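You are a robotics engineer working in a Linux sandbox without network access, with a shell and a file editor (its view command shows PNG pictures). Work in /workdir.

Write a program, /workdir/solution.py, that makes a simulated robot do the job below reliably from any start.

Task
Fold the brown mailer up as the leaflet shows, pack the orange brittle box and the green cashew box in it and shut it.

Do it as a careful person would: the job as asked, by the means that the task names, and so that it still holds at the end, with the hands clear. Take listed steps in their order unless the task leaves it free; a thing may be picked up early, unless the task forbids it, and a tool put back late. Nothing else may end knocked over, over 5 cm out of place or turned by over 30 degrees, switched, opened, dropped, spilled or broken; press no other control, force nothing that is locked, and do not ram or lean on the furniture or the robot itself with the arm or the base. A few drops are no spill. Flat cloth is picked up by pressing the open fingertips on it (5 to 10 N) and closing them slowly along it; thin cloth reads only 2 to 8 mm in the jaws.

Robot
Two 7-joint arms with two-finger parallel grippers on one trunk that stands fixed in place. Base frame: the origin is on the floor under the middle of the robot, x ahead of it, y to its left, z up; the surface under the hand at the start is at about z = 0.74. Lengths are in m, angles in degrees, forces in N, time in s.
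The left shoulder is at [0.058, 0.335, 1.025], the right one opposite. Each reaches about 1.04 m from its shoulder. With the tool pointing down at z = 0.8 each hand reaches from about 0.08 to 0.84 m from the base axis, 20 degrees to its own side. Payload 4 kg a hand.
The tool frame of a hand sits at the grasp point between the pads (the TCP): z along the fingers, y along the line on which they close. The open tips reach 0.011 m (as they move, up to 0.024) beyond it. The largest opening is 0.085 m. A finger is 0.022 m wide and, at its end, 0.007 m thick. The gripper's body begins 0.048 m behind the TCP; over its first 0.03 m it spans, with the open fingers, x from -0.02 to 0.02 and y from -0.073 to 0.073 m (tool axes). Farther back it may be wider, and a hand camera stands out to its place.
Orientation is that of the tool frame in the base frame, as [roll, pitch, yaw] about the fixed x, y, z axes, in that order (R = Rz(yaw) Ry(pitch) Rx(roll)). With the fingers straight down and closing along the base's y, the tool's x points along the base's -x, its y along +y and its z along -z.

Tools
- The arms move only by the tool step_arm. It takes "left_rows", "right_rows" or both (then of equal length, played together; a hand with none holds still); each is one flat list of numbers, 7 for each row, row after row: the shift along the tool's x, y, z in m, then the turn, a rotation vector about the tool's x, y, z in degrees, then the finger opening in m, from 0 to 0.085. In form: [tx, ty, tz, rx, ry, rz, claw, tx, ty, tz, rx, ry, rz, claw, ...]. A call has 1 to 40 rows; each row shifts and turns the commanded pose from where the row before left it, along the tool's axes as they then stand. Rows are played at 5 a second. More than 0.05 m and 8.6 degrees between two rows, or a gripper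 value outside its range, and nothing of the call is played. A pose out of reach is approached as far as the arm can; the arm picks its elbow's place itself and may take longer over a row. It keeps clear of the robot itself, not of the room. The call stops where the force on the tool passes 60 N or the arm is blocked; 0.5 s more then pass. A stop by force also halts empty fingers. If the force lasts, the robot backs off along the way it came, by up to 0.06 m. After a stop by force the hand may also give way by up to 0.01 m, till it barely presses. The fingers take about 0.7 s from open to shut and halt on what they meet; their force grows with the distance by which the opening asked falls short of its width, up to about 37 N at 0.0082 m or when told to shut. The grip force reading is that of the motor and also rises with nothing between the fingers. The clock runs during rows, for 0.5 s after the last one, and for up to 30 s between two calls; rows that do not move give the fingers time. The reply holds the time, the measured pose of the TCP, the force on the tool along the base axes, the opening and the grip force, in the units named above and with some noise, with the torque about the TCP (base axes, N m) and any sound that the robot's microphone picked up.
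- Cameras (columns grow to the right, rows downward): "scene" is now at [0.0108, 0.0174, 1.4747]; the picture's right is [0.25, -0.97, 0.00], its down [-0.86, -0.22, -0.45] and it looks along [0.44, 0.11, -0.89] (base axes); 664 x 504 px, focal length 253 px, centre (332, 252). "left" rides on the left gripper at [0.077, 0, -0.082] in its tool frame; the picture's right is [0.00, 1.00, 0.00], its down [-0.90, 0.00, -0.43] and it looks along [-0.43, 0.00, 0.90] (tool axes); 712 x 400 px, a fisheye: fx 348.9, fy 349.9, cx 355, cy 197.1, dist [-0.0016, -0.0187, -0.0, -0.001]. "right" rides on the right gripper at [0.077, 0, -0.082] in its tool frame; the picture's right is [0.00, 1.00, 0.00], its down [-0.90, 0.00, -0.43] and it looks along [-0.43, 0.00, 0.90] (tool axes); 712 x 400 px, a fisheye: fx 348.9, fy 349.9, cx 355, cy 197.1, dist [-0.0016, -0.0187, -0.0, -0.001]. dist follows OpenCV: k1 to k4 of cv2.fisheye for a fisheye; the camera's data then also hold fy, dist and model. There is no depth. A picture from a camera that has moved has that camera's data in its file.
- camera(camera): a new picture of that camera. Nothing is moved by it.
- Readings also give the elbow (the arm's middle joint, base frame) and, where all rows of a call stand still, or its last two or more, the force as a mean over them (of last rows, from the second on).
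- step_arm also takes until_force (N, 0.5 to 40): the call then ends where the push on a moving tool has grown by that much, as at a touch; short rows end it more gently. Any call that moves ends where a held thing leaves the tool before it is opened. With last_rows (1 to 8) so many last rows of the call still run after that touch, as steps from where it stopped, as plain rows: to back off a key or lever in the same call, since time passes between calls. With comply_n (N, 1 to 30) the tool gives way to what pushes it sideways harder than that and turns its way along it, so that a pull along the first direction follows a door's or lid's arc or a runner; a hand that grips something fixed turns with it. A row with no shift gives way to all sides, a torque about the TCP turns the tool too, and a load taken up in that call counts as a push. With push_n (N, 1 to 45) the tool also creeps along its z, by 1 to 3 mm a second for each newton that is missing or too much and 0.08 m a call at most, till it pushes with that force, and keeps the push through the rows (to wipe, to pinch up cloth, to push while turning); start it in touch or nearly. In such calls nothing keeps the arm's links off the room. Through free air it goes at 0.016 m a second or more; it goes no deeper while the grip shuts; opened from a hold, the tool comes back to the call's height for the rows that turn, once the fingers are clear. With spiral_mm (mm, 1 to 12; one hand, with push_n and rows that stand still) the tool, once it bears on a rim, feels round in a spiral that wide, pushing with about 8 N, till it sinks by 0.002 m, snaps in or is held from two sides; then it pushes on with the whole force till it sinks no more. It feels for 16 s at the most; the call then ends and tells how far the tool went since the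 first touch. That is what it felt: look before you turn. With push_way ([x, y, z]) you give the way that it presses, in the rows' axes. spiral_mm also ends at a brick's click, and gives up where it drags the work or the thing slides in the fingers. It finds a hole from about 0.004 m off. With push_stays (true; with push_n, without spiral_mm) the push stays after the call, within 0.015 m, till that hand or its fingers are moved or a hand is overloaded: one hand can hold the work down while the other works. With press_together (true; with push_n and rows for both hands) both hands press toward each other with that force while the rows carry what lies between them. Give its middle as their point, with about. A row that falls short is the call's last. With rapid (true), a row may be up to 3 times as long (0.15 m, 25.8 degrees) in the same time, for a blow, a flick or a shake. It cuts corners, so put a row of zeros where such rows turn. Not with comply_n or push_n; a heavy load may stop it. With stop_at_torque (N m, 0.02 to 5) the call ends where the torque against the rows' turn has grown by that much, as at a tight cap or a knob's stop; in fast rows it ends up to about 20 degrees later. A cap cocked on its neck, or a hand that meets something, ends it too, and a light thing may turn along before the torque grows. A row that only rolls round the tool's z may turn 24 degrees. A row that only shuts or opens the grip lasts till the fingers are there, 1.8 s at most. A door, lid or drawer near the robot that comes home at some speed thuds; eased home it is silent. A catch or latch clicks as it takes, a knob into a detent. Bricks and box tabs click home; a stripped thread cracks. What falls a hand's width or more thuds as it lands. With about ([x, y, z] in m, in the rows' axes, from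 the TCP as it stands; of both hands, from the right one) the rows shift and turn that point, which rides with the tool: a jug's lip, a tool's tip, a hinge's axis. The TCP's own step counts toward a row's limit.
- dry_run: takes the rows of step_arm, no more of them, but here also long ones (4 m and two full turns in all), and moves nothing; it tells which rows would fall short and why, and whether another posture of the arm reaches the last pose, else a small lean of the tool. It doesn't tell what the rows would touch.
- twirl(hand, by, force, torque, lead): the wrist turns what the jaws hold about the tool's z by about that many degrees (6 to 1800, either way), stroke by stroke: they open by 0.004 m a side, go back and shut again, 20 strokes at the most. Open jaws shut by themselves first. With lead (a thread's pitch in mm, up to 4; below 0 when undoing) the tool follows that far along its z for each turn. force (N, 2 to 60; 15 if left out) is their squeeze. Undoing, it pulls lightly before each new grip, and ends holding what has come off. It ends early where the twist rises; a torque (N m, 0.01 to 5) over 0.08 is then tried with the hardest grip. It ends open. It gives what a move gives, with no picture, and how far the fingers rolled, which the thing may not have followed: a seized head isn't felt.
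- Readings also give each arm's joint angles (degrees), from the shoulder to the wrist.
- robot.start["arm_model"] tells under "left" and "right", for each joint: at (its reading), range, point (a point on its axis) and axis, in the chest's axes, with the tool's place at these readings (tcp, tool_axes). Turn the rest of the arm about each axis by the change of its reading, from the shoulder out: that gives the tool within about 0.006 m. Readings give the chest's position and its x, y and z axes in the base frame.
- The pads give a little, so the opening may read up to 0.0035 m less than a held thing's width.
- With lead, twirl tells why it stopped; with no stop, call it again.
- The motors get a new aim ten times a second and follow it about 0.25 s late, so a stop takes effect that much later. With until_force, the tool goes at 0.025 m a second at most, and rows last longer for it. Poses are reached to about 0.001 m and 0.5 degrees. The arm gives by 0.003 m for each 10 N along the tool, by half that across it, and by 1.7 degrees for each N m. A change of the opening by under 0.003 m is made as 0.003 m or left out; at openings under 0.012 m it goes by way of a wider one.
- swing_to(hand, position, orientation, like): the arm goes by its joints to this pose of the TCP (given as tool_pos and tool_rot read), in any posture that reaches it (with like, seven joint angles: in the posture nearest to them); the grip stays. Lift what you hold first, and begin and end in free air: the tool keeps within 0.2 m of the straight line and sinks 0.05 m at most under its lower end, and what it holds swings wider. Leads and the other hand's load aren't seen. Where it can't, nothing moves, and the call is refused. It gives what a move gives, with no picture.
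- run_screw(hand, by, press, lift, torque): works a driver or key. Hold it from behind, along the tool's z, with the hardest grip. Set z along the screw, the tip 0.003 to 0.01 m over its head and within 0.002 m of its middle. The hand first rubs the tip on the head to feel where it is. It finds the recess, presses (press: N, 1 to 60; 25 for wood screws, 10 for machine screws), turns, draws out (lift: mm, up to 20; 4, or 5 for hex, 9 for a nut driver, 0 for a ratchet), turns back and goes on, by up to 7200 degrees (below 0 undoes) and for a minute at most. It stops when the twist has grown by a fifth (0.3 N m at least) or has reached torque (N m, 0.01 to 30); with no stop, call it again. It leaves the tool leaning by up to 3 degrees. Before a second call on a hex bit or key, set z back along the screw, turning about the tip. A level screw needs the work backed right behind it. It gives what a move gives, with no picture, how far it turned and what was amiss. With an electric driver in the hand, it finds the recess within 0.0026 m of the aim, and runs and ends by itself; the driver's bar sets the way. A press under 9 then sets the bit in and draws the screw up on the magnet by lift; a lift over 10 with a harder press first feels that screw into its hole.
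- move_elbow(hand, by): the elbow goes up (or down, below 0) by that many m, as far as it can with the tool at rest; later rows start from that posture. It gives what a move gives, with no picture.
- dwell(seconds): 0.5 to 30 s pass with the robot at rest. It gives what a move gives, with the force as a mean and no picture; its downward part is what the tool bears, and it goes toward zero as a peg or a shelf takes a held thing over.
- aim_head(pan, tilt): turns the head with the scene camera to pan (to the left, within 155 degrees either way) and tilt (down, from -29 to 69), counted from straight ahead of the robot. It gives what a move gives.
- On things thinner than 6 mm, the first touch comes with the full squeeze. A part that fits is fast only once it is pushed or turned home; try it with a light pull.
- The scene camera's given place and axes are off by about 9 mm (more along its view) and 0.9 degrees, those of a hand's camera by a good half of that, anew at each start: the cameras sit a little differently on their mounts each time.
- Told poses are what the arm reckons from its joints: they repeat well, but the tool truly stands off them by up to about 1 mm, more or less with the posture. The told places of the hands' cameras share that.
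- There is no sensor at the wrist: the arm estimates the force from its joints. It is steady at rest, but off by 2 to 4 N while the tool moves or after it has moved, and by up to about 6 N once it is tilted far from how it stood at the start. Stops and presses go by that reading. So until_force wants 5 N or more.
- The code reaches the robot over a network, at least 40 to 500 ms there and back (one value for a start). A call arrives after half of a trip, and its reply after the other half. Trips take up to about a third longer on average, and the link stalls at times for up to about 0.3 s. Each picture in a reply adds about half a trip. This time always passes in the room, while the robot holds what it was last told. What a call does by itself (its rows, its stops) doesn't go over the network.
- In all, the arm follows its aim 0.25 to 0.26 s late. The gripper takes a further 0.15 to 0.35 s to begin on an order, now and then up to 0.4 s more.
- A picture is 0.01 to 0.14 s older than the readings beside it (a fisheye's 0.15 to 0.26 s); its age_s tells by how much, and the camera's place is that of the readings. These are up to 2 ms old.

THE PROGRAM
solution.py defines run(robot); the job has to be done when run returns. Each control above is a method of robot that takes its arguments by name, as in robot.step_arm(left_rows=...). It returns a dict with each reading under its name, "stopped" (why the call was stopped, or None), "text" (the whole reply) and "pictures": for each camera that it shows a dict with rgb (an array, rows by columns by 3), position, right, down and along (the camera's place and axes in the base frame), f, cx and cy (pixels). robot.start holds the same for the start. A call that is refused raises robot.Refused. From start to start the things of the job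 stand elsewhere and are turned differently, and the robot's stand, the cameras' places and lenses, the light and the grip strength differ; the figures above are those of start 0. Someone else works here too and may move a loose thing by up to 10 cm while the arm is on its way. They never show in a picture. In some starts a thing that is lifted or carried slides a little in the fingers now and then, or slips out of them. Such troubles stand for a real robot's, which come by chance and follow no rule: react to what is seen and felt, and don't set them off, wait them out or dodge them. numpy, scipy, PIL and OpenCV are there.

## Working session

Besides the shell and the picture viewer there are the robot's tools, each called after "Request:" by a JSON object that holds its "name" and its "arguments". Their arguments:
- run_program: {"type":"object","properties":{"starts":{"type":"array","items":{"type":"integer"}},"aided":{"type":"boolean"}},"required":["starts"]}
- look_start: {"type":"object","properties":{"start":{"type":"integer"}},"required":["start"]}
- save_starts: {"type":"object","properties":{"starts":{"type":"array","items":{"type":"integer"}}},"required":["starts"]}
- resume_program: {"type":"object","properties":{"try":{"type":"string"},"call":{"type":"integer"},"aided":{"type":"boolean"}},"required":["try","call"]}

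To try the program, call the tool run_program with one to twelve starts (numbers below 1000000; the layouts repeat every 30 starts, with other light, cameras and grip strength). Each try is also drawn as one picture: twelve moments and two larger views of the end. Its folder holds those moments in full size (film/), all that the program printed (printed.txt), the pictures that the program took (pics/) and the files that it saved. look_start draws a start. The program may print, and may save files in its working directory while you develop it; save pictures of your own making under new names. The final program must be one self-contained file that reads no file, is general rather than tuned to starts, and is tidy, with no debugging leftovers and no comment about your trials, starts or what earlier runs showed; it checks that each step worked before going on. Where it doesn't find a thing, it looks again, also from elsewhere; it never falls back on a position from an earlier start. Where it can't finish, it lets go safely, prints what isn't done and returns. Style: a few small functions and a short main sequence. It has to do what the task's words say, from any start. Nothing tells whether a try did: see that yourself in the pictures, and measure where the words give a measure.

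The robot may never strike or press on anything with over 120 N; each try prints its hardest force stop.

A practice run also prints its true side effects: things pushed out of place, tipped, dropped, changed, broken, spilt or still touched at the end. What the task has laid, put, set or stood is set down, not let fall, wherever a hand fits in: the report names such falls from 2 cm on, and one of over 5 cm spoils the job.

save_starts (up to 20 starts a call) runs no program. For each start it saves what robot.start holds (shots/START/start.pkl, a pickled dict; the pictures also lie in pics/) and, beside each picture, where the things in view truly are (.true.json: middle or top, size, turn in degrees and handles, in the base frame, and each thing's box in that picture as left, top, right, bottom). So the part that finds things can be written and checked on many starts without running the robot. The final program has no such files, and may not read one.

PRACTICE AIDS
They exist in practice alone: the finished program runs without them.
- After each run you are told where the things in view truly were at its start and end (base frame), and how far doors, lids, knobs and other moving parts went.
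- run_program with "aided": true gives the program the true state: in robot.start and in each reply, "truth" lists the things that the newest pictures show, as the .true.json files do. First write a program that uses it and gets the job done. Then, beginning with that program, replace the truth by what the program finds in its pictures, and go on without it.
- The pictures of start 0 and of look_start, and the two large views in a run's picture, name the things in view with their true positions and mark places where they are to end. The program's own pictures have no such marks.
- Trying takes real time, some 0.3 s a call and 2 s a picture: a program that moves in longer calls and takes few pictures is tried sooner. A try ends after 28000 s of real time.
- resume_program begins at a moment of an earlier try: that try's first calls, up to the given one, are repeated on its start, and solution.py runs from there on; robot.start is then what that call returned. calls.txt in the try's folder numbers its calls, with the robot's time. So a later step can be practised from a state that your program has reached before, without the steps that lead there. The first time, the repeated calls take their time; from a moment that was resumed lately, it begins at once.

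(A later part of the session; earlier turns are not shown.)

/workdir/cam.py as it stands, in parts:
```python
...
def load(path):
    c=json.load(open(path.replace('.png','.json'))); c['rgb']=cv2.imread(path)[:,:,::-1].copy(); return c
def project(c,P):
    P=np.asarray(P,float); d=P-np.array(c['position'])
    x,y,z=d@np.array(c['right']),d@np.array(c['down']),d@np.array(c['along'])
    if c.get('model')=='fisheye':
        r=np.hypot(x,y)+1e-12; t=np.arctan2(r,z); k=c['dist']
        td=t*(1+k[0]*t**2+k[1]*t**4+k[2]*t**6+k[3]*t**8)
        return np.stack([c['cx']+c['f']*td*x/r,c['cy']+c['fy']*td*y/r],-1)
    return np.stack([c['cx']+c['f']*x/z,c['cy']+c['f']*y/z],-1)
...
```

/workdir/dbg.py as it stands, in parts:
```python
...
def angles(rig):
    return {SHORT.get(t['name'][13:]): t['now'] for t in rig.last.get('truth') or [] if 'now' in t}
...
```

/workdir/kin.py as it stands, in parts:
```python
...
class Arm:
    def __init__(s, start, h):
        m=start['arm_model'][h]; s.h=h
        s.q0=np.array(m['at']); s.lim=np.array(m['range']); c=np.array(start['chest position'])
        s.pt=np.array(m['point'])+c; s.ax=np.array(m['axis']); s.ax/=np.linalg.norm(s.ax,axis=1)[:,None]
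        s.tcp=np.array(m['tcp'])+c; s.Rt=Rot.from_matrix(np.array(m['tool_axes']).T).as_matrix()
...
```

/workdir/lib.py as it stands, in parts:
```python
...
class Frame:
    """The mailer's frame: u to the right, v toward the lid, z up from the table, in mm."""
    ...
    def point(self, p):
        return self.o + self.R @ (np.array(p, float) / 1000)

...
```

View /workdir/m.png

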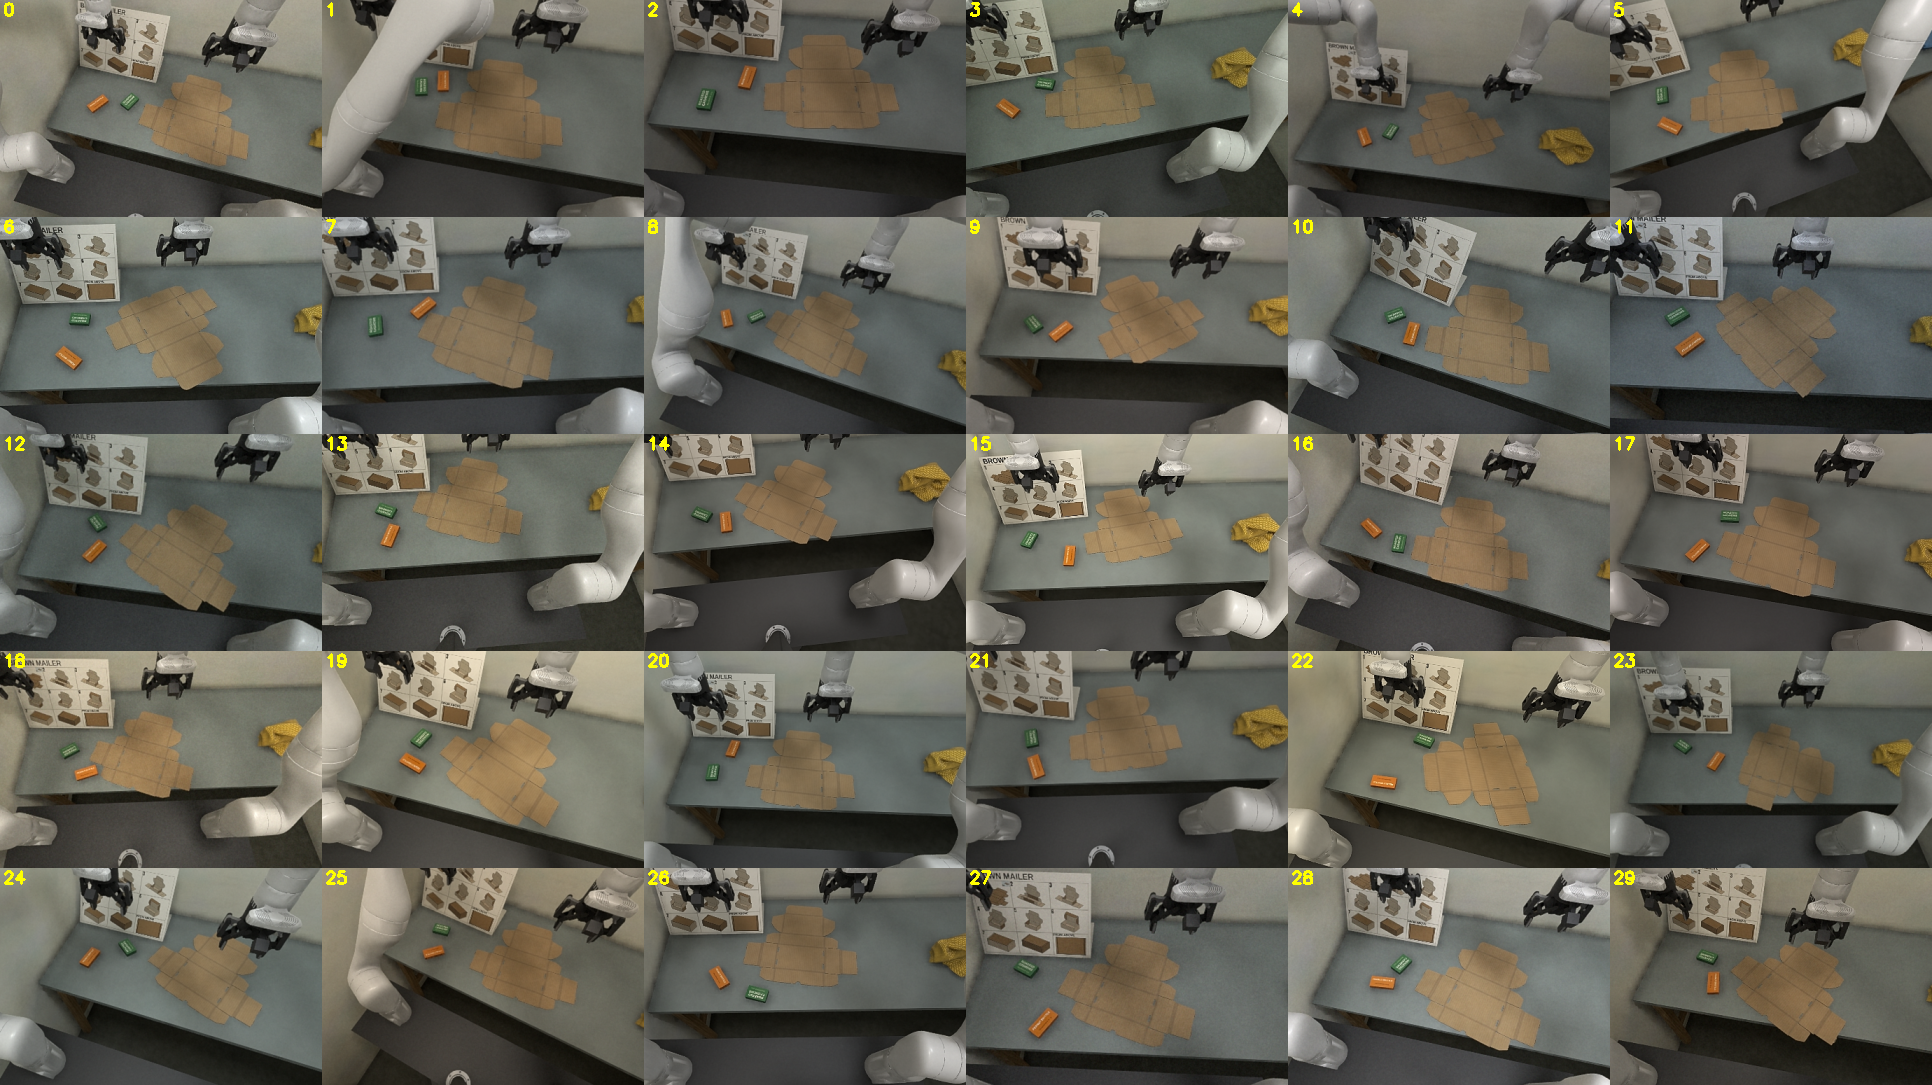

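```bash
cd /workdir && python3 - <<'E'
import cv2,numpy as np,cam,json
from lib import *
def col(c,P):
    m=cam.project(c,P); ok=(m[:,0]>2)&(m[:,1]>2)&(m[:,0]<c['rgb'].shape[1]-2)&(m[:,1]<c['rgb'].shape[0]-2)
    if ok.sum()<5: return None
    m=m[ok].round().astype(int); return np.median(c['rgb'][m[:,1],m[:,0]].astype(float),0)
rng=np.random.default_rng(0)
for i in range(0,30,2):
    s=f'{i:2d}'
    for name in ('scene','right'):
        c=cam.load(f'shots/{i}/pics/000_{name}.png'); T={t['name']:t for t in json.load(open(f'shots/{i}/pics/000_scene.true.json'))['things']}
        m=T['brown mailer']; F=Frame(*m['centre'][:2],m['yaw'])
        card=col(c,[F.point([*rng.uniform([-90,-100],[90,200]),3]) for _ in range(200)])
        tab=col(c,[F.point([rng.choice([-1,1])*rng.uniform(175,220),rng.uniform(90,200),0]) for _ in range(200)])
        if card is None or tab is None: continue
        f=lambda x:np.log((x[[0,1]]+6)/(x[2]+6))
        s+=f' | {name} tab {tab.astype(int)} {f(tab).round(2)} card {(f(card)-f(tab)).round(2)}'
        if name=='scene':
            for n in ('orange brittle box','green cashew box'):
                if n in T:
                    G=Frame(*T[n]['centre'][:2],T[n]['yaw']); x=col(c,[G.point([*rng.uniform([-35,-20],[35,20]),18]) for _ in range(200)]); s+=f' {n[0]} {(f(x)-f(tab)).round(2)}'
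    print(s)
E
python3 -c "
import cv2,numpy as np
cv2.imwrite('m.png',np.vstack([np.hstack([cv2.imread(f'shots/{i}/pics/000_{n}.png') for n in ('left','right')]) for i in (2,20)]))"
```

```text
 0 | scene tab [116 121 112] [0.04 0.08] card [0.48 0.25] o [1.2 0.7] g [0.05 0.27] | right tab [104 110 102] [0.01 0.07] card [0.47 0.25]
 2 | scene tab [78 80 77] [0.01 0.04] card [0.47 0.25] o [1.25 0.71] g [0.03 0.15] | right tab [91 95 92] [-0.01  0.03] card [0.5  0.27]
 4 | scene tab [79 82 78] [0.01 0.05] card [0.48 0.26] o [0.77 0.41] g [-0.01  0.05] | right tab [80 83 79] [0.01 0.05] card [0.49 0.25]
 6 | scene tab [122 134 130] [-0.06  0.03] card [0.5  0.26] o [1.3  0.76] g [0.06 0.14] | right tab [105 114 114] [-0.08  0.  ] card [0.5  0.28]
 8 | scene tab [ 93 100  98] [-0.05  0.02] card [0.48 0.25] o [1.05 0.53] g [0.03 0.12] | right tab [ 99 106 107] [-0.07 -0.01] card [0.5  0.27]
10 | scene tab [ 94 101  99] [-0.05  0.02] card [0.46 0.25] o [1.49 0.93] g [0.01 0.29] | right tab [104 113 113] [-0.07  0.  ] card [0.47 0.26]
12 | scene tab [85 93 89] [-0.04  0.04] card [0.47 0.24] o [1.4  0.84] g [0.06 0.27] | right tab [ 98 100  91] [0.07 0.09] card [0.48 0.26]
14 | scene tab [107 110 104] [0.03 0.05] card [0.5  0.27] o [1.26 0.74] g [0.03 0.26] | right tab [108 112 104] [0.04 0.07] card [0.51 0.27]
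16 | scene tab [108 110 105] [0.03 0.04] card [0.47 0.25] o [1.28 0.75] g [0.   0.35] | right tab [ 99 103  99] [0.   0.04] card [0.48 0.26]
18 | scene tab [121 123 109] [0.1  0.11] card [0.48 0.26] o [1.32 0.78] g [0.09 0.25] | right tab [119 123 113] [0.05 0.08] card [0.49 0.26]
20 | scene tab [ 96 104 100] [-0.04  0.04] card [0.49 0.27] o [0.59 0.33] g [0.   0.04] | right tab [107 120 117] [-0.08  0.02] card [0.49 0.27]
22 | scene tab [109 110  95] [0.13 0.14] card [0.47 0.24] o [1.32 0.78] g [0.01 0.32] | right tab [97 96 85] [0.12 0.11] card [0.47 0.25]
24 | scene tab [ 98 107 102] [-0.04  0.05] card [0.49 0.26] o [0.97 0.43] g [0.05 0.16] | right tab [115 126 123] [-0.06  0.02] card [0.49 0.25]
26 | scene tab [88 92 88] [0.01 0.04] card [0.48 0.26] o [1.29 0.76] g [0.03 0.32] | right tab [77 81 77] [0.   0.05] card [0.48 0.27]
28 | scene tab [121 127 124] [-0.02  0.02] card [0.46 0.25] o [1.04 0.55] g [0.02 0.22] | right tab [113 120 116] [-0.02  0.03] card [0.47 0.26]
```

View /workdir/m.png

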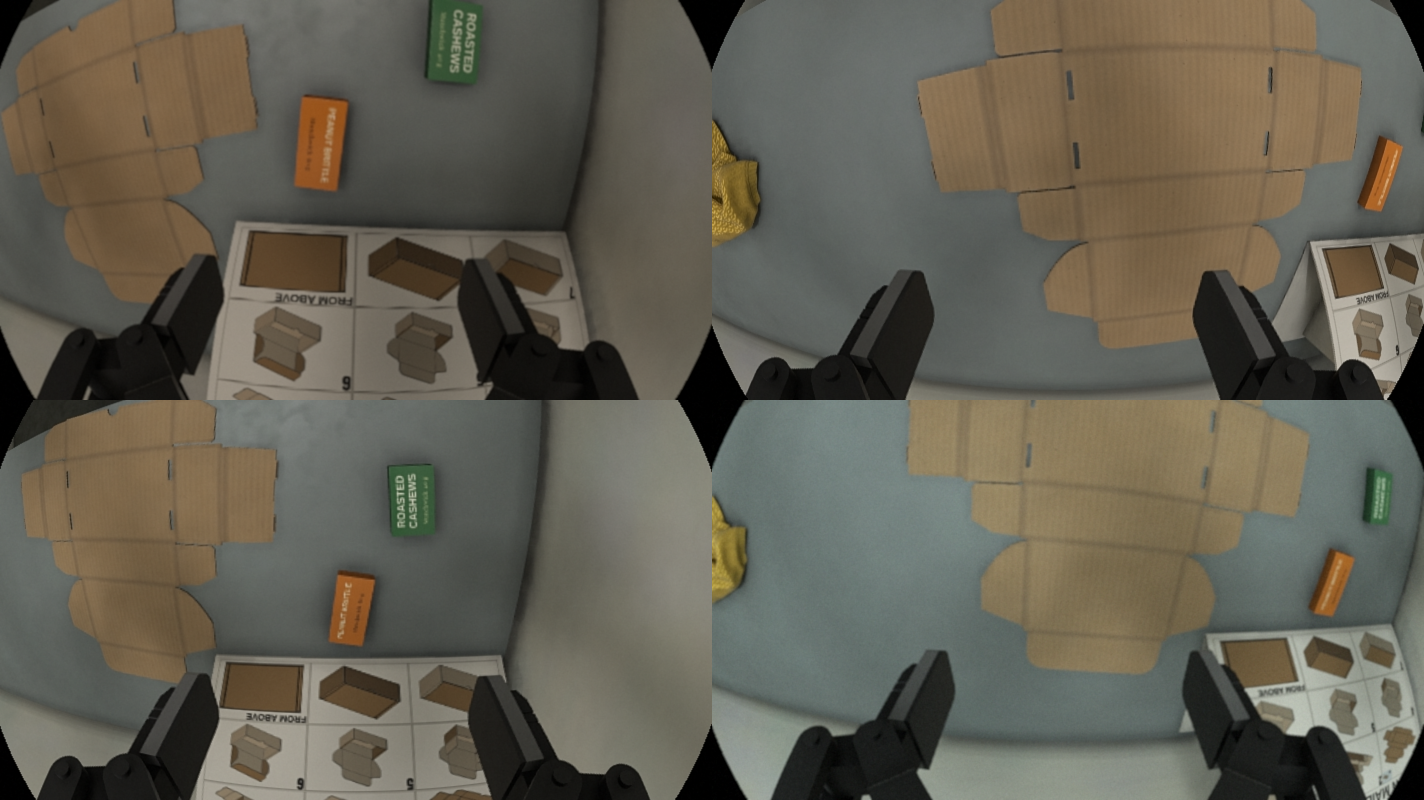

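```bash
cd /workdir && mkdir -p src && cat > src/a_model.py <<'E'
"""Fold the mailer, pack the two small boxes in it and shut it.

Places on the mailer are (u, v, z) in mm: u to the right, v toward the lid, z up from the table.
"""
import re

import cv2
import numpy as np
from scipy.optimize import least_squares
from scipy.spatial.transform import Rotation as Rot

TABLE = 0.740
CARD = 2.7
DOWN = np.diag([-1.0, 1.0, -1.0])


class Trouble(Exception):
    """A step did not work."""


# ---------------------------------------------------------------- geometry

def rot(axis, deg):
    return Rot.from_euler(axis, deg, degrees=True).as_matrix()


def cs(deg):
    return np.cos(np.radians(deg)), np.sin(np.radians(deg))


def reach(w):
    """How far the fingertips stand beyond the TCP at the opening w (both in m)."""
    return 0.011 + np.sqrt(0.0575 ** 2 - (w / 2 - 0.0057) ** 2) - 0.044


def tool(cam, to=0, lean=0):
    """Fingers down with the camera toward the bearing `cam`; the wrist leans by `lean` toward the bearing `to`."""
    return rot('z', to) @ rot('y', lean) @ rot('z', cam - to + 180) @ DOWN


class Frame:
    """A place and a turn on the table."""

    def __init__(self, x, y, yaw):
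        self.o, self.yaw, self.R = np.array([x, y, TABLE]), yaw, rot('z', yaw)

    def point(self, p):
        return self.o + np.asarray(p, float) @ self.R.T / 1000

    def pose(self, tip, R, w=0.0, side=0):
        """The tool's pose with its tip (side 0) or one pad's tip (side 1 or -1) at `tip`."""
        R = self.R @ R
        return self.point(tip) - R @ [0, side * w / 2, reach(w)], R, w


# ---------------------------------------------------------------- the mailer's blank

def blank_panels():
    """For each panel: its parent, a point and the direction of its crease, and its outline."""
    def both_halves(half):
        return half + [(-u, v) for u, v in half[::-1]]
    panels = {
        'base': (None, None, None, both_halves([(103.3, -61.5), (103.3, 61.5)])),
        'front': ('base', (0, -61.5), (-1, 0), both_halves([(100, -61.5), (100, -124)])),
        'back': ('base', (0, 61.5), (1, 0), both_halves([(100, 61.5), (100, 124.5)])),
        'lid': ('back', (0, 124.5), (1, 0), both_halves([(92, 124.5), (92, 244)])),
        'flap': ('lid', (0, 244), (1, 0), both_halves([(88, 244), (88, 288), (83, 299), (72, 303.5)])),
    }
    ear = [(100, 63), (158, 63), (160, 65), (160, 106), (135, 120), (100, 123)]
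    for side, s in (('right', 1), ('left', -1)):
        for name, parent, outline in (
                ('back ear', 'back', ear),
                ('front ear', 'front', [(u, -v) for u, v in ear]),
                ('wing', 'lid', [(91.8, 128), (100, 128.5), (114, 135), (126, 146), (138, 162), (147, 179),
                                 (147, 220), (91.8, 238)]),
                ('outer', 'base', [(103.3, -62), (166.2, -62.5), (166.2, 62.5), (103.3, 62)]),
                ('top', side + ' outer', [(166.2, -60), (173.1, -60), (173.1, 60), (166.2, 60)]),
                ('inner', side + ' top', [(173.1, -59), (235.5, -56), (235.5, 56), (173.1, 59)])):
            panels[f'{side} {name}'] = (parent, (s * outline[0][0], 0), (0, -s), [(s * u, v) for u, v in outline])
    return panels


PANELS = blank_panels()


def placements(angles):
    """The turn and shift that take each panel's middle plane from the flat blank to its folded place."""
    placed = {'base': (np.eye(3), np.array([0, 0, CARD / 2]))}
    for name, (parent, point, axis, _) in PANELS.items():
        if parent:
            Q = cv2.Rodrigues(np.radians(angles.get(name, 0)) * np.array([*axis, 0.0]))[0]
            (R, t), point = placed[parent], np.array([*point, 0.0])
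            placed[name] = R @ Q, R @ (point - Q @ point) + t
    return placed


def spot(panel, u, v, angles, face=-1):
    """Place and normal of the outside (face -1) or inside (face 1) of a panel at (u, v) of the flat blank."""
    R, t = placements(angles)[panel]
    return R @ [u, v, face * CARD / 2] + t, face * R[:, 2]


def rim_points(outline, pitch=5):
    corners = np.array(outline, float)
    runs = [np.linspace(a, b, int(np.linalg.norm(b - a) / pitch) + 1, endpoint=False)
            for a, b in zip(corners, np.roll(corners, -1, 0))]
    points = np.vstack(runs)
    return np.array([np.c_[points, np.full(len(points), z)] for z in (-CARD / 2, CARD / 2)])


RIMS = {name: rim_points(panel[3]) for name, panel in PANELS.items()}


def rims(box, angles):
    """The rims of both faces of every panel, in the base frame."""
    return [box.point(RIMS[name] @ R.T + t) for name, (R, t) in placements(angles).items()]
E
cat > src/b_vision.py <<'E'


# ---------------------------------------------------------------- vision

class View:
    """A picture, with the colours of its pixels counted from the table's."""

    def __init__(self, name, picture, mounts):
        self.name, self.data, self.mounts = name, picture, mounts
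        self.axes = np.array([picture[key] for key in ('right', 'down', 'along')])
        rgb = cv2.GaussianBlur(picture['rgb'].astype(np.float32), (0, 0), 0.7) + 6
        tint = np.log(rgb[..., :2] / rgb[..., 2:])
        top = table_grid(0.32, 0.75, -0.55, 0.4, 0.01)
        seen = self.sample(tint, top)[self.sample(rgb[..., 1], top) > 50]
        self.tint = tint - np.median(seen[seen[:, 0] < np.percentile(seen[:, 0], 20) + 0.15], 0).astype(np.float32)
        self.card = np.clip((self.tint[..., 0] - 0.1) / 0.3, 0, 1)

    def project(self, points):
        """Pixels of base-frame points; the mount (mm, degrees) corrects the camera's told pose."""
        mount, c = self.mounts[self.name], self.data
        turn = cv2.Rodrigues(np.radians(mount[3:]))[0]
        p = (points - c['position']) @ (turn @ self.axes).T + mount[:3] / 1000
        r = np.hypot(p[..., 0], p[..., 1]) + 1e-9
        angle = np.arctan2(r, p[..., 2])
        if c.get('model') == 'fisheye':
            angle = np.minimum(angle, 1.4)
            radius = angle * np.polyval([*c['dist'][::-1], 1], angle ** 2)
        else:
            radius = np.tan(np.minimum(angle, 1.4))
        return p[..., :2] * (radius / r)[..., None] * [c['f'], c.get('fy', c['f'])] + [c['cx'], c['cy']]

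    def sample(self, image, points):
        return lookup(image, self.project(points))

    def silhouette(self, outlines):
        mask = np.zeros(self.card.shape, np.uint8)
        for faces in outlines:
            for face in self.project(faces):
                cv2.fillPoly(mask, [np.round(face * 16).astype(np.int32)], 1, shift=4)
        return mask.astype(np.float32)

    def outline(self, outlines):
        """The rim points that stand against the background: their numbers, pixels and outward normals."""
        pixels = [self.project(faces) for faces in outlines]
        normals = []
        for faces in pixels:
            rim = faces.mean(0)
            along = np.roll(rim, -1, 0) - np.roll(rim, 1, 0)
            n = along[:, ::-1] * [1, -1] / (np.linalg.norm(along, axis=1, keepdims=True) + 1e-9)
            normals.append(n * np.sign((n * (rim - rim.mean(0))).sum()))
        pixels, normals = np.concatenate(pixels, 1), np.vstack(normals)
        face = ((pixels[1] - pixels[0]) * normals).sum(1) > 0
        number = np.arange(len(face)) + face * len(face)
        pixels = pixels.reshape(-1, 2)[number]
        free = lookup(1 - self.silhouette(outlines), pixels[:, None] + normals[:, None] * np.c_[[2, 3.5, 5]]).min(1) > 0.9
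        return number[free], pixels[free], normals[free]

    def edges(self, pixels, normals, span):
        """How far along each normal the card ends, within `span` pixels; NaN where no such edge shows."""
        steps = np.arange(-span - 2.5, span + 3)
        profile = lookup(self.card, pixels[:, None] + normals[:, None] * steps[:, None], np.nan)
        windows = np.lib.stride_tricks.sliding_window_view(profile, 6, axis=1)
        drop = np.nan_to_num(windows @ [1, 1, 1, -1, -1, -1] / 3)
        best = np.argmax(drop - 0.2 * np.abs(np.arange(-span, span + 1)) / span, 1)
        window = windows[np.arange(len(best)), best]
        level = (window - window[:, 5:]) / np.maximum(window[:, :1] - window[:, 5:], 0.1)
        return np.where(drop[np.arange(len(best)), best] > 0.45, best - span + np.clip(level, 0, 1).sum(1) - 3, np.nan)


def lookup(image, pixels, outside=0):
    pixels = pixels.astype(np.float32)
    if not pixels.size:
        return np.zeros(pixels.shape[:-1], np.float32)
    return cv2.remap(image, pixels[..., 0], pixels[..., 1], cv2.INTER_LINEAR, borderValue=outside)


def table_grid(x0, x1, y0, y1, pitch, z=0.0):
    x, y = np.meshgrid(np.arange(x0, x1, pitch), np.arange(y0, y1, pitch), indexing='ij')
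    return np.dstack([x, y, np.full(x.shape, TABLE + z)])


def search_mailer(view, box, angles, turns):
    """The place and turn at which the mailer's silhouette best covers the card seen anywhere on the table."""
    pitch = 0.005
    grid = table_grid(-0.2, 1.3, -0.85, 0.65, pitch)
    seen = view.sample((2 * view.card - 1) * (view.tint[..., 0] < 0.9) - 0.1, grid).astype(np.float32)
    spectrum = np.fft.rfft2(seen)
    best = (-np.inf, box)
    for turn in turns:
        shape = view.sample(view.silhouette(rims(Frame(*box.o[:2], box.yaw + turn), angles)), grid)
        score = np.fft.irfft2(spectrum * np.fft.rfft2(shape).conj(), seen.shape)
        shift = (np.array(np.unravel_index(score.argmax(), score.shape)) + len(seen) // 2) % len(seen) - len(seen) // 2
        if score.max() > best[0]:
            best = score.max(), Frame(*(box.o[:2] + shift * pitch), box.yaw + turn)
    return best[1]


def fit_mailer(views, box, angles, calibrate=False):
    """Fit the place, the turn and the fold angles to the card's edges, and on request the cameras' mounts.

    Also gives the share of the outline that was found.
    """
    names = [name for name in angles if name != 'base']
    cameras = sorted({view.name for view in views}) if calibrate else []
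    mounts = views[0].mounts
    prior = np.r_[box.o[:2] * 1000, box.yaw, [angles[name] for name in names], np.zeros(6 * len(cameras))]
    spread = np.r_[100, 100, 30, np.full(len(names), 2.0), np.tile([3, 3, 3, 0.4, 0.4, 0.4], len(cameras))]

    def unpack(x):
        mounts.update(zip(cameras, x[3 + len(names):].reshape(-1, 6)))
        return Frame(x[0] / 1000, x[1] / 1000, x[2]), dict(zip(names, x[3:]))

    def misfit(x, matches):
        points = np.concatenate(rims(*unpack(x)), 1).reshape(-1, 3)
        gaps = np.concatenate([((view.project(points[number]) - target) * normals).sum(1)
                               for view, number, target, normals in matches])
        return np.r_[gaps / (1 + (gaps / scale) ** 2) ** 0.25, (x - prior) / spread]

    x = prior.copy()
    for span in (16, 12, 8, 5, 3, 3):
        outlines, matches, count, close = rims(*unpack(x)), [], 0, 0
        for view in views:
            number, pixels, normals = view.outline(outlines)
            offset = view.edges(pixels, normals, span)
            found = ~np.isnan(offset)
            matches.append((view, number[found], (pixels + normals * offset[:, None])[found], normals[found]))
            count, close = count + len(found), close + (np.abs(offset[found]) < 2).sum()
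        scale = span / 6
        x = least_squares(misfit, x, args=(matches,), x_scale=spread, diff_step=None, max_nfev=6).x
    return *unpack(x), close / max(count, 1)
E
cat > v2.py <<'E'
import sys,time,json,cam
exec(open('src/a_model.py').read()+open('src/b_vision.py').read())
def truth(i):
    import dbg_truth
def tframe(path):
    T=json.load(open(path))['things']; m=[t for t in T if t['name']=='brown mailer'][0]; return Frame(*m['centre'][:2],m['yaw'])
if __name__=='__main__':
  for i in range(30):
    M={k:np.zeros(6) for k in ('scene','left','right')}
    V=[View(n,cam.load(f'shots/{i}/pics/000_{n}.png'),M) for n in M]
    t=time.time(); b=search_mailer(V[0],Frame(0.45,-0.1,0),{},range(0,360,5)); t1=time.time()
    b2,a,sh=fit_mailer(V[:1],b,{}); b3,a,sh3=fit_mailer(V,b2,{},True); T=tframe(f'shots/{i}/pics/000_scene.true.json')
    e=lambda b:f'{(b.o[0]-T.o[0])*1000:5.1f} {(b.o[1]-T.o[1])*1000:5.1f} {(b.yaw-T.yaw+180)%360-180:5.1f}'
    print(i,e(b),'|',e(b2),f'{sh:.2f} |',e(b3),f'{sh3:.2f}',f'{t1-t:.1f}s {time.time()-t1:.1f}s')
E
python3 v2.py
```

```text
0  -4.0  -9.0   1.0 |  -2.2  -5.7   0.4 0.99 |   6.0  -6.2   0.3 0.98 0.5s 0.5s
1  31.0  -5.0  -1.0 |  28.9  -6.5   0.3 0.99 |   8.7  -3.2   0.2 0.98 0.4s 0.5s
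2 -17.0   5.0   0.0 | -13.4   4.4   0.8 0.74 |  -1.3  -4.8   0.1 0.91 0.4s 0.5s
3   7.0  22.0  -1.0 |   7.4  20.7   0.9 0.94 |   5.1  -0.4   0.5 0.96 0.4s 0.5s
4  -7.0  31.0  -2.0 |  -4.1  26.5  -1.2 0.95 |  -1.1  -2.4  -0.3 0.91 0.4s 0.5s
5  -7.0   3.0   2.0 |  -1.7   4.5   0.2 0.32 |   6.4  -6.8   0.3 0.93 0.5s 0.5s
6   2.0  -6.0   1.0 |   0.2  -7.8   0.5 0.92 |   3.4  -6.5  -0.1 0.97 0.4s 0.5s
7  -8.0 -12.0   3.0 |  -4.3  -9.9   1.0 0.69 |   1.7  -6.4   0.5 0.93 0.4s 0.5s
8 -17.0 -10.0   2.0 | -14.2  -4.7  -0.1 0.62 |   0.9  -5.4   0.4 0.96 0.4s 0.5s
9   9.0   4.0   3.0 |   7.4   6.5   0.7 0.96 |  -0.5   1.5   0.2 0.93 0.4s 0.5s
10   5.0   3.0  -3.0 |   3.9  -0.7  -0.8 0.98 |  -0.4  -0.2  -0.1 0.92 0.5s 0.5s
11   5.0  22.0  -2.0 |   1.5  17.2   0.3 0.92 |  -4.2  -2.2  -0.1 0.97 0.5s 0.5s
12   5.0   4.0  -1.0 |   7.5   1.3  -0.7 0.88 |   5.3  -3.4  -0.2 0.93 0.5s 0.5s
13  18.0  12.0  -2.0 |  18.1  12.2  -0.7 0.93 |   3.6  -0.1  -0.1 0.97 0.4s 0.5s
14 -12.0  12.0  -2.0 |  -6.3   8.6   0.1 0.39 |   6.0  -4.5   0.2 0.94 0.5s 0.5s
15  16.0 -14.0   1.0 |  16.8 -14.2  -0.1 0.99 |  -0.6  -7.1   0.1 0.93 0.5s 0.5s
16   0.0   6.0  -1.0 |   0.3   2.7   0.3 0.94 |  -1.8  -4.9   0.5 0.96 0.4s 0.5s
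17 -13.0  15.0  -2.0 | -10.6  11.9  -0.1 0.89 |   1.2  -4.0   0.4 0.92 0.4s 0.5s
18   3.0  11.0   0.0 |   5.9  13.0  -1.1 0.86 |   1.8  -1.5  -0.3 0.93 0.4s 0.5s
19 -14.0   5.0  -2.0 | -13.3   4.0  -0.5 0.67 |   1.8  -3.1  -0.2 0.98 0.4s 0.5s
20 -21.0  -5.0   0.0 | -16.1  -3.9  -0.1 0.59 |   2.2  -5.0   0.0 0.96 0.4s 0.5s
21  -1.0   0.0  -1.0 |  -2.2  -0.6  -0.3 0.98 |   1.8  -3.1  -0.5 0.92 0.4s 0.5s
22  14.0 -11.0   2.0 |  11.7  -9.1   0.4 0.99 |   1.5  -5.5   0.3 0.98 0.4s 0.5s
23   8.0  15.0   3.0 |  13.6  11.4   0.7 0.59 |  10.9  -5.8   0.1 0.93 0.4s 0.5s
24  -8.0 -16.0   2.0 |  -6.5 -11.0  -0.2 0.93 |  -0.8  -3.7   0.1 0.95 0.4s 0.5s
25 -11.0   3.0  -1.0 |  -6.7   3.7  -0.1 0.57 |   8.3  -3.4   0.0 0.95 0.4s 0.5s
26  -1.0   8.0   2.0 |   4.5  11.2   0.6 0.53 |   7.7  -0.7  -0.3 0.92 0.4s 0.5s
27  -1.0   1.0  -1.0 |   1.6  -1.8  -0.0 0.94 |   6.2   0.7   0.2 0.98 0.5s 0.5s
28 -15.0   1.0   1.0 | -14.1   0.3  -0.2 0.92 |   0.3  -4.6   0.6 0.93 0.5s 0.5s
29  -6.0   4.0   0.0 |  -5.5   6.7  -1.2 0.78 |  -6.4  -4.9  -0.9 0.89 0.5s 0.5s
```

```bash
cd /workdir && cat > v3.py <<'E'
from v2 import *
res=0.4
U,Vv=np.meshgrid(np.arange(0,250,res),np.arange(315,-135,-res))
acc=np.zeros(U.shape+(3,)); cnt=np.zeros(U.shape)
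for i in range(30):
    M={k:np.zeros(6) for k in ('scene','left','right')}
    V=[View(n,cam.load(f'shots/{i}/pics/000_{n}.png'),M) for n in M]
    b=tframe(f'shots/{i}/pics/000_scene.true.json'); b,_,_=fit_mailer(V,b,{},True)
    for v in V[1:]:
        for s in (1,-1):
            P=b.point(np.dstack([s*U,Vv,np.full(U.shape,2.7)])); px=v.project(P); d=P-v.data['position']
            rgb=lookup(v.data['rgb'].astype(np.float32),px); w=(px[...,1]>3)&(px[...,1]<245)&(np.hypot(*(px-[355,197]).transpose(2,0,1))<340)
            w=w*(-d[...,2]/np.linalg.norm(d,axis=2))**16
            acc+=rgb*w[...,None]; cnt+=w
im=(acc/np.maximum(cnt,1e-9)[...,None]*1.3).clip(0,255).astype(np.uint8)[:,:,::-1].copy(); np.save('mean.npy',im)
E
python3 v3.py; cat > v4.py <<'E'
from v2 import *
res=0.4; im=np.load('mean.npy'); k=1.6
im=cv2.resize(im,None,fx=k,fy=k,interpolation=cv2.INTER_CUBIC)
for n,p in PANELS.items():
    q=np.array(p[3],float); q=np.c_[q[:,0]/res+0.5,(315-q[:,1])/res+0.5]*k-0.5
    for x in RIMS[n][0]: cv2.circle(im,(int(round(((x[0]/res+0.5)*k-0.5)*16)),int(round((((315-x[1])/res+0.5)*k-0.5)*16))),20,(255,0,0),-1,cv2.LINE_AA,4)
cv2.imwrite('m.png',np.hstack([im[:900,:680],im[900:1800]]))
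E
python3 v4.py
```

```text
(no output)
```

View /workdir/m.png

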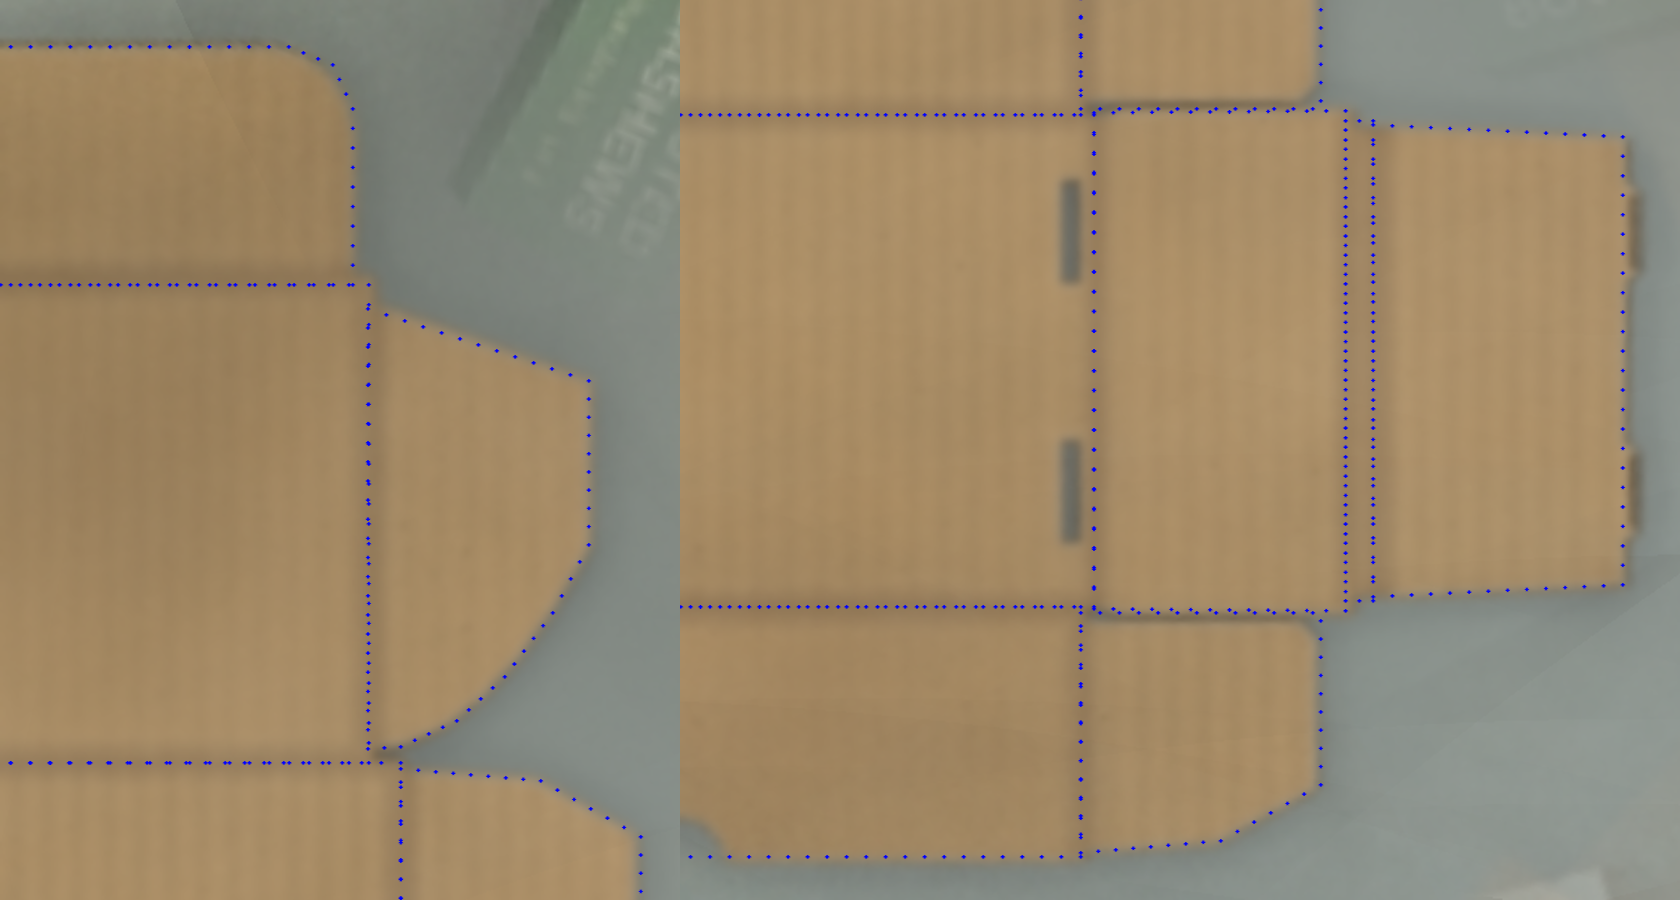

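```bash
cd /workdir && python3 - <<'E'
import pickle,numpy as np
for i in range(30):
    d=pickle.load(open(f'shots/{i}/start.pkl','rb'))
    f=lambda x:','.join(f'{v:.0f}' for v in x); g=lambda x:','.join(f'{v:.2f}' for v in x)
    print(i,f(d['left_joint angles']),'e',g(d['left_elbow']),'p',g(d['left_tool_pos']),f"{d['left_tool_rot'][2]:.0f}",'|',f(d['right_joint angles']),g(d['right_tool_pos']),f"{d['right_tool_rot'][2]:.0f}",d['chest position'][2])
E
```

```text
0 -26,29,-57,90,25,75,146 e 0.23,0.42,1.40 p 0.48,0.25,1.01 -180 | -2,20,-41,84,13,82,141 0.44,-0.14,1.07 -180 1.0248
1 -128,-49,-74,92,-47,101,-130 e 0.25,0.07,1.30 p 0.45,0.30,1.05 -180 | 7,22,-34,81,12,80,140 0.45,-0.11,1.06 -180 1.0248
2 -21,35,-62,84,31,80,137 e 0.28,0.42,1.37 p 0.50,0.21,1.01 -180 | -23,32,-57,92,28,72,141 0.49,-0.23,0.98 180 1.0248
3 -2,22,-24,80,9,80,158 e 0.21,0.34,1.42 p 0.50,0.22,1.06 -180 | -25,31,-59,89,27,75,143 0.49,-0.24,1.00 -180 1.0247
4 -14,29,-43,90,20,69,148 e 0.25,0.39,1.40 p 0.50,0.22,0.98 -180 | -27,30,-61,86,26,80,144 0.49,-0.24,1.03 180 1.0249
5 -9,30,-42,83,20,75,145 e 0.26,0.37,1.39 p 0.51,0.19,1.00 180 | -23,32,-53,82,26,79,148 0.52,-0.26,1.02 180 1.0248
6 -27,25,-56,84,21,82,150 e 0.21,0.42,1.41 p 0.48,0.26,1.06 -180 | -1,33,-40,75,21,79,142 0.52,-0.14,1.01 -180 1.0249
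7 -10,25,-37,85,16,75,152 e 0.23,0.37,1.41 p 0.50,0.22,1.02 -180 | -21,34,-57,90,29,73,140 0.50,-0.22,0.98 -180 1.0249
8 38,33,74,92,-32,80,-140 e 0.25,0.20,1.38 p 0.49,0.39,1.01 180 | 9,36,-32,70,19,79,140 0.53,-0.09,1.00 -180 1.0248
9 5,19,-30,85,9,79,144 e 0.19,0.33,1.43 p 0.44,0.14,1.06 -180 | -34,37,-78,87,36,85,136 0.48,-0.25,1.03 180 1.0248
10 -14,17,-30,90,9,75,164 e 0.18,0.37,1.43 p 0.47,0.28,1.04 -180 | -26,33,-67,80,30,86,140 0.49,-0.23,1.06 180 1.0248
11 -41,30,-74,91,30,81,144 e 0.21,0.47,1.39 p 0.46,0.29,1.03 -180 | 3,33,-34,78,19,75,142 0.53,-0.14,0.99 -180 1.0248
12 38,36,60,86,-32,76,-155 e 0.26,0.18,1.36 p 0.54,0.31,0.98 -180 | -24,32,-63,81,28,84,141 0.50,-0.23,1.05 180 1.0248
13 -26,28,-59,85,24,80,146 e 0.23,0.42,1.40 p 0.48,0.24,1.04 180 | -1,34,-40,77,22,77,141 0.52,-0.14,1.00 -180 1.0247
14 35,26,54,83,-21,82,-160 e 0.22,0.23,1.40 p 0.51,0.33,1.04 180 | -14,30,-50,80,22,81,144 0.51,-0.20,1.04 -180 1.0249
15 -17,33,-56,84,28,78,140 e 0.27,0.40,1.38 p 0.50,0.20,1.01 -180 | -23,35,-60,89,31,74,138 0.50,-0.22,0.98 -180 1.0249
16 20,22,37,84,-13,79,-162 e 0.21,0.28,1.42 p 0.51,0.37,1.04 -180 | 9,37,-33,72,20,77,139 0.54,-0.09,0.99 180 1.0247
17 -27,37,-72,85,36,83,134 e 0.28,0.45,1.36 p 0.49,0.23,1.02 -180 | -14,32,-51,82,24,78,142 0.51,-0.19,1.01 180 1.0247
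18 34,29,63,90,-26,77,-148 e 0.24,0.22,1.39 p 0.50,0.38,1.01 180 | 1,22,-38,84,13,79,140 0.44,-0.13,1.05 180 1.0247
19 40,32,70,90,-30,80,-148 e 0.24,0.19,1.38 p 0.50,0.35,1.01 180 | 21,24,-19,79,8,79,140 0.45,-0.07,1.04 -180 1.0246
20 -8,18,-24,83,7,81,163 e 0.18,0.35,1.43 p 0.48,0.26,1.07 -180 | 4,33,-37,70,19,83,142 0.53,-0.12,1.03 180 1.0247
21 31,26,54,80,-21,84,-158 e 0.23,0.24,1.40 p 0.52,0.35,1.05 -180 | -8,18,-44,88,13,79,143 0.43,-0.16,1.06 180 1.0246
22 -10,25,-38,84,16,76,151 e 0.23,0.37,1.41 p 0.50,0.22,1.02 -180 | -16,30,-53,80,24,81,143 0.50,-0.20,1.03 180 1.0248
23 -6,26,-28,91,13,67,154 e 0.24,0.35,1.41 p 0.50,0.22,0.97 -180 | -14,32,-52,81,25,79,142 0.51,-0.19,1.02 180 1.0247
24 -8,18,-25,84,8,79,163 e 0.19,0.36,1.43 p 0.48,0.26,1.06 -180 | 3,21,-37,83,13,80,140 0.44,-0.13,1.05 -180 1.0249
25 23,35,56,80,-29,80,-147 e 0.29,0.24,1.37 p 0.55,0.40,1.00 -180 | 14,21,-24,77,8,83,142 0.45,-0.10,1.07 -180 1.0249
26 -14,32,-52,82,25,78,142 e 0.27,0.39,1.38 p 0.51,0.19,1.01 -180 | -14,30,-50,79,23,82,144 0.51,-0.20,1.04 180 1.0248
27 19,16,32,84,-8,83,-168 e 0.17,0.30,1.43 p 0.48,0.36,1.08 -180 | -2,19,-39,85,12,80,143 0.43,-0.15,1.06 180 1.0247
28 -8,27,-39,80,17,78,148 e 0.25,0.36,1.40 p 0.51,0.20,1.03 180 | -27,31,-65,84,28,82,142 0.49,-0.24,1.04 -180 1.0249
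29 -22,28,-34,84,16,72,166 e 0.24,0.41,1.40 p 0.53,0.33,0.99 180 | 10,23,-30,82,12,78,139 0.45,-0.10,1.04 -180 1.0249
```

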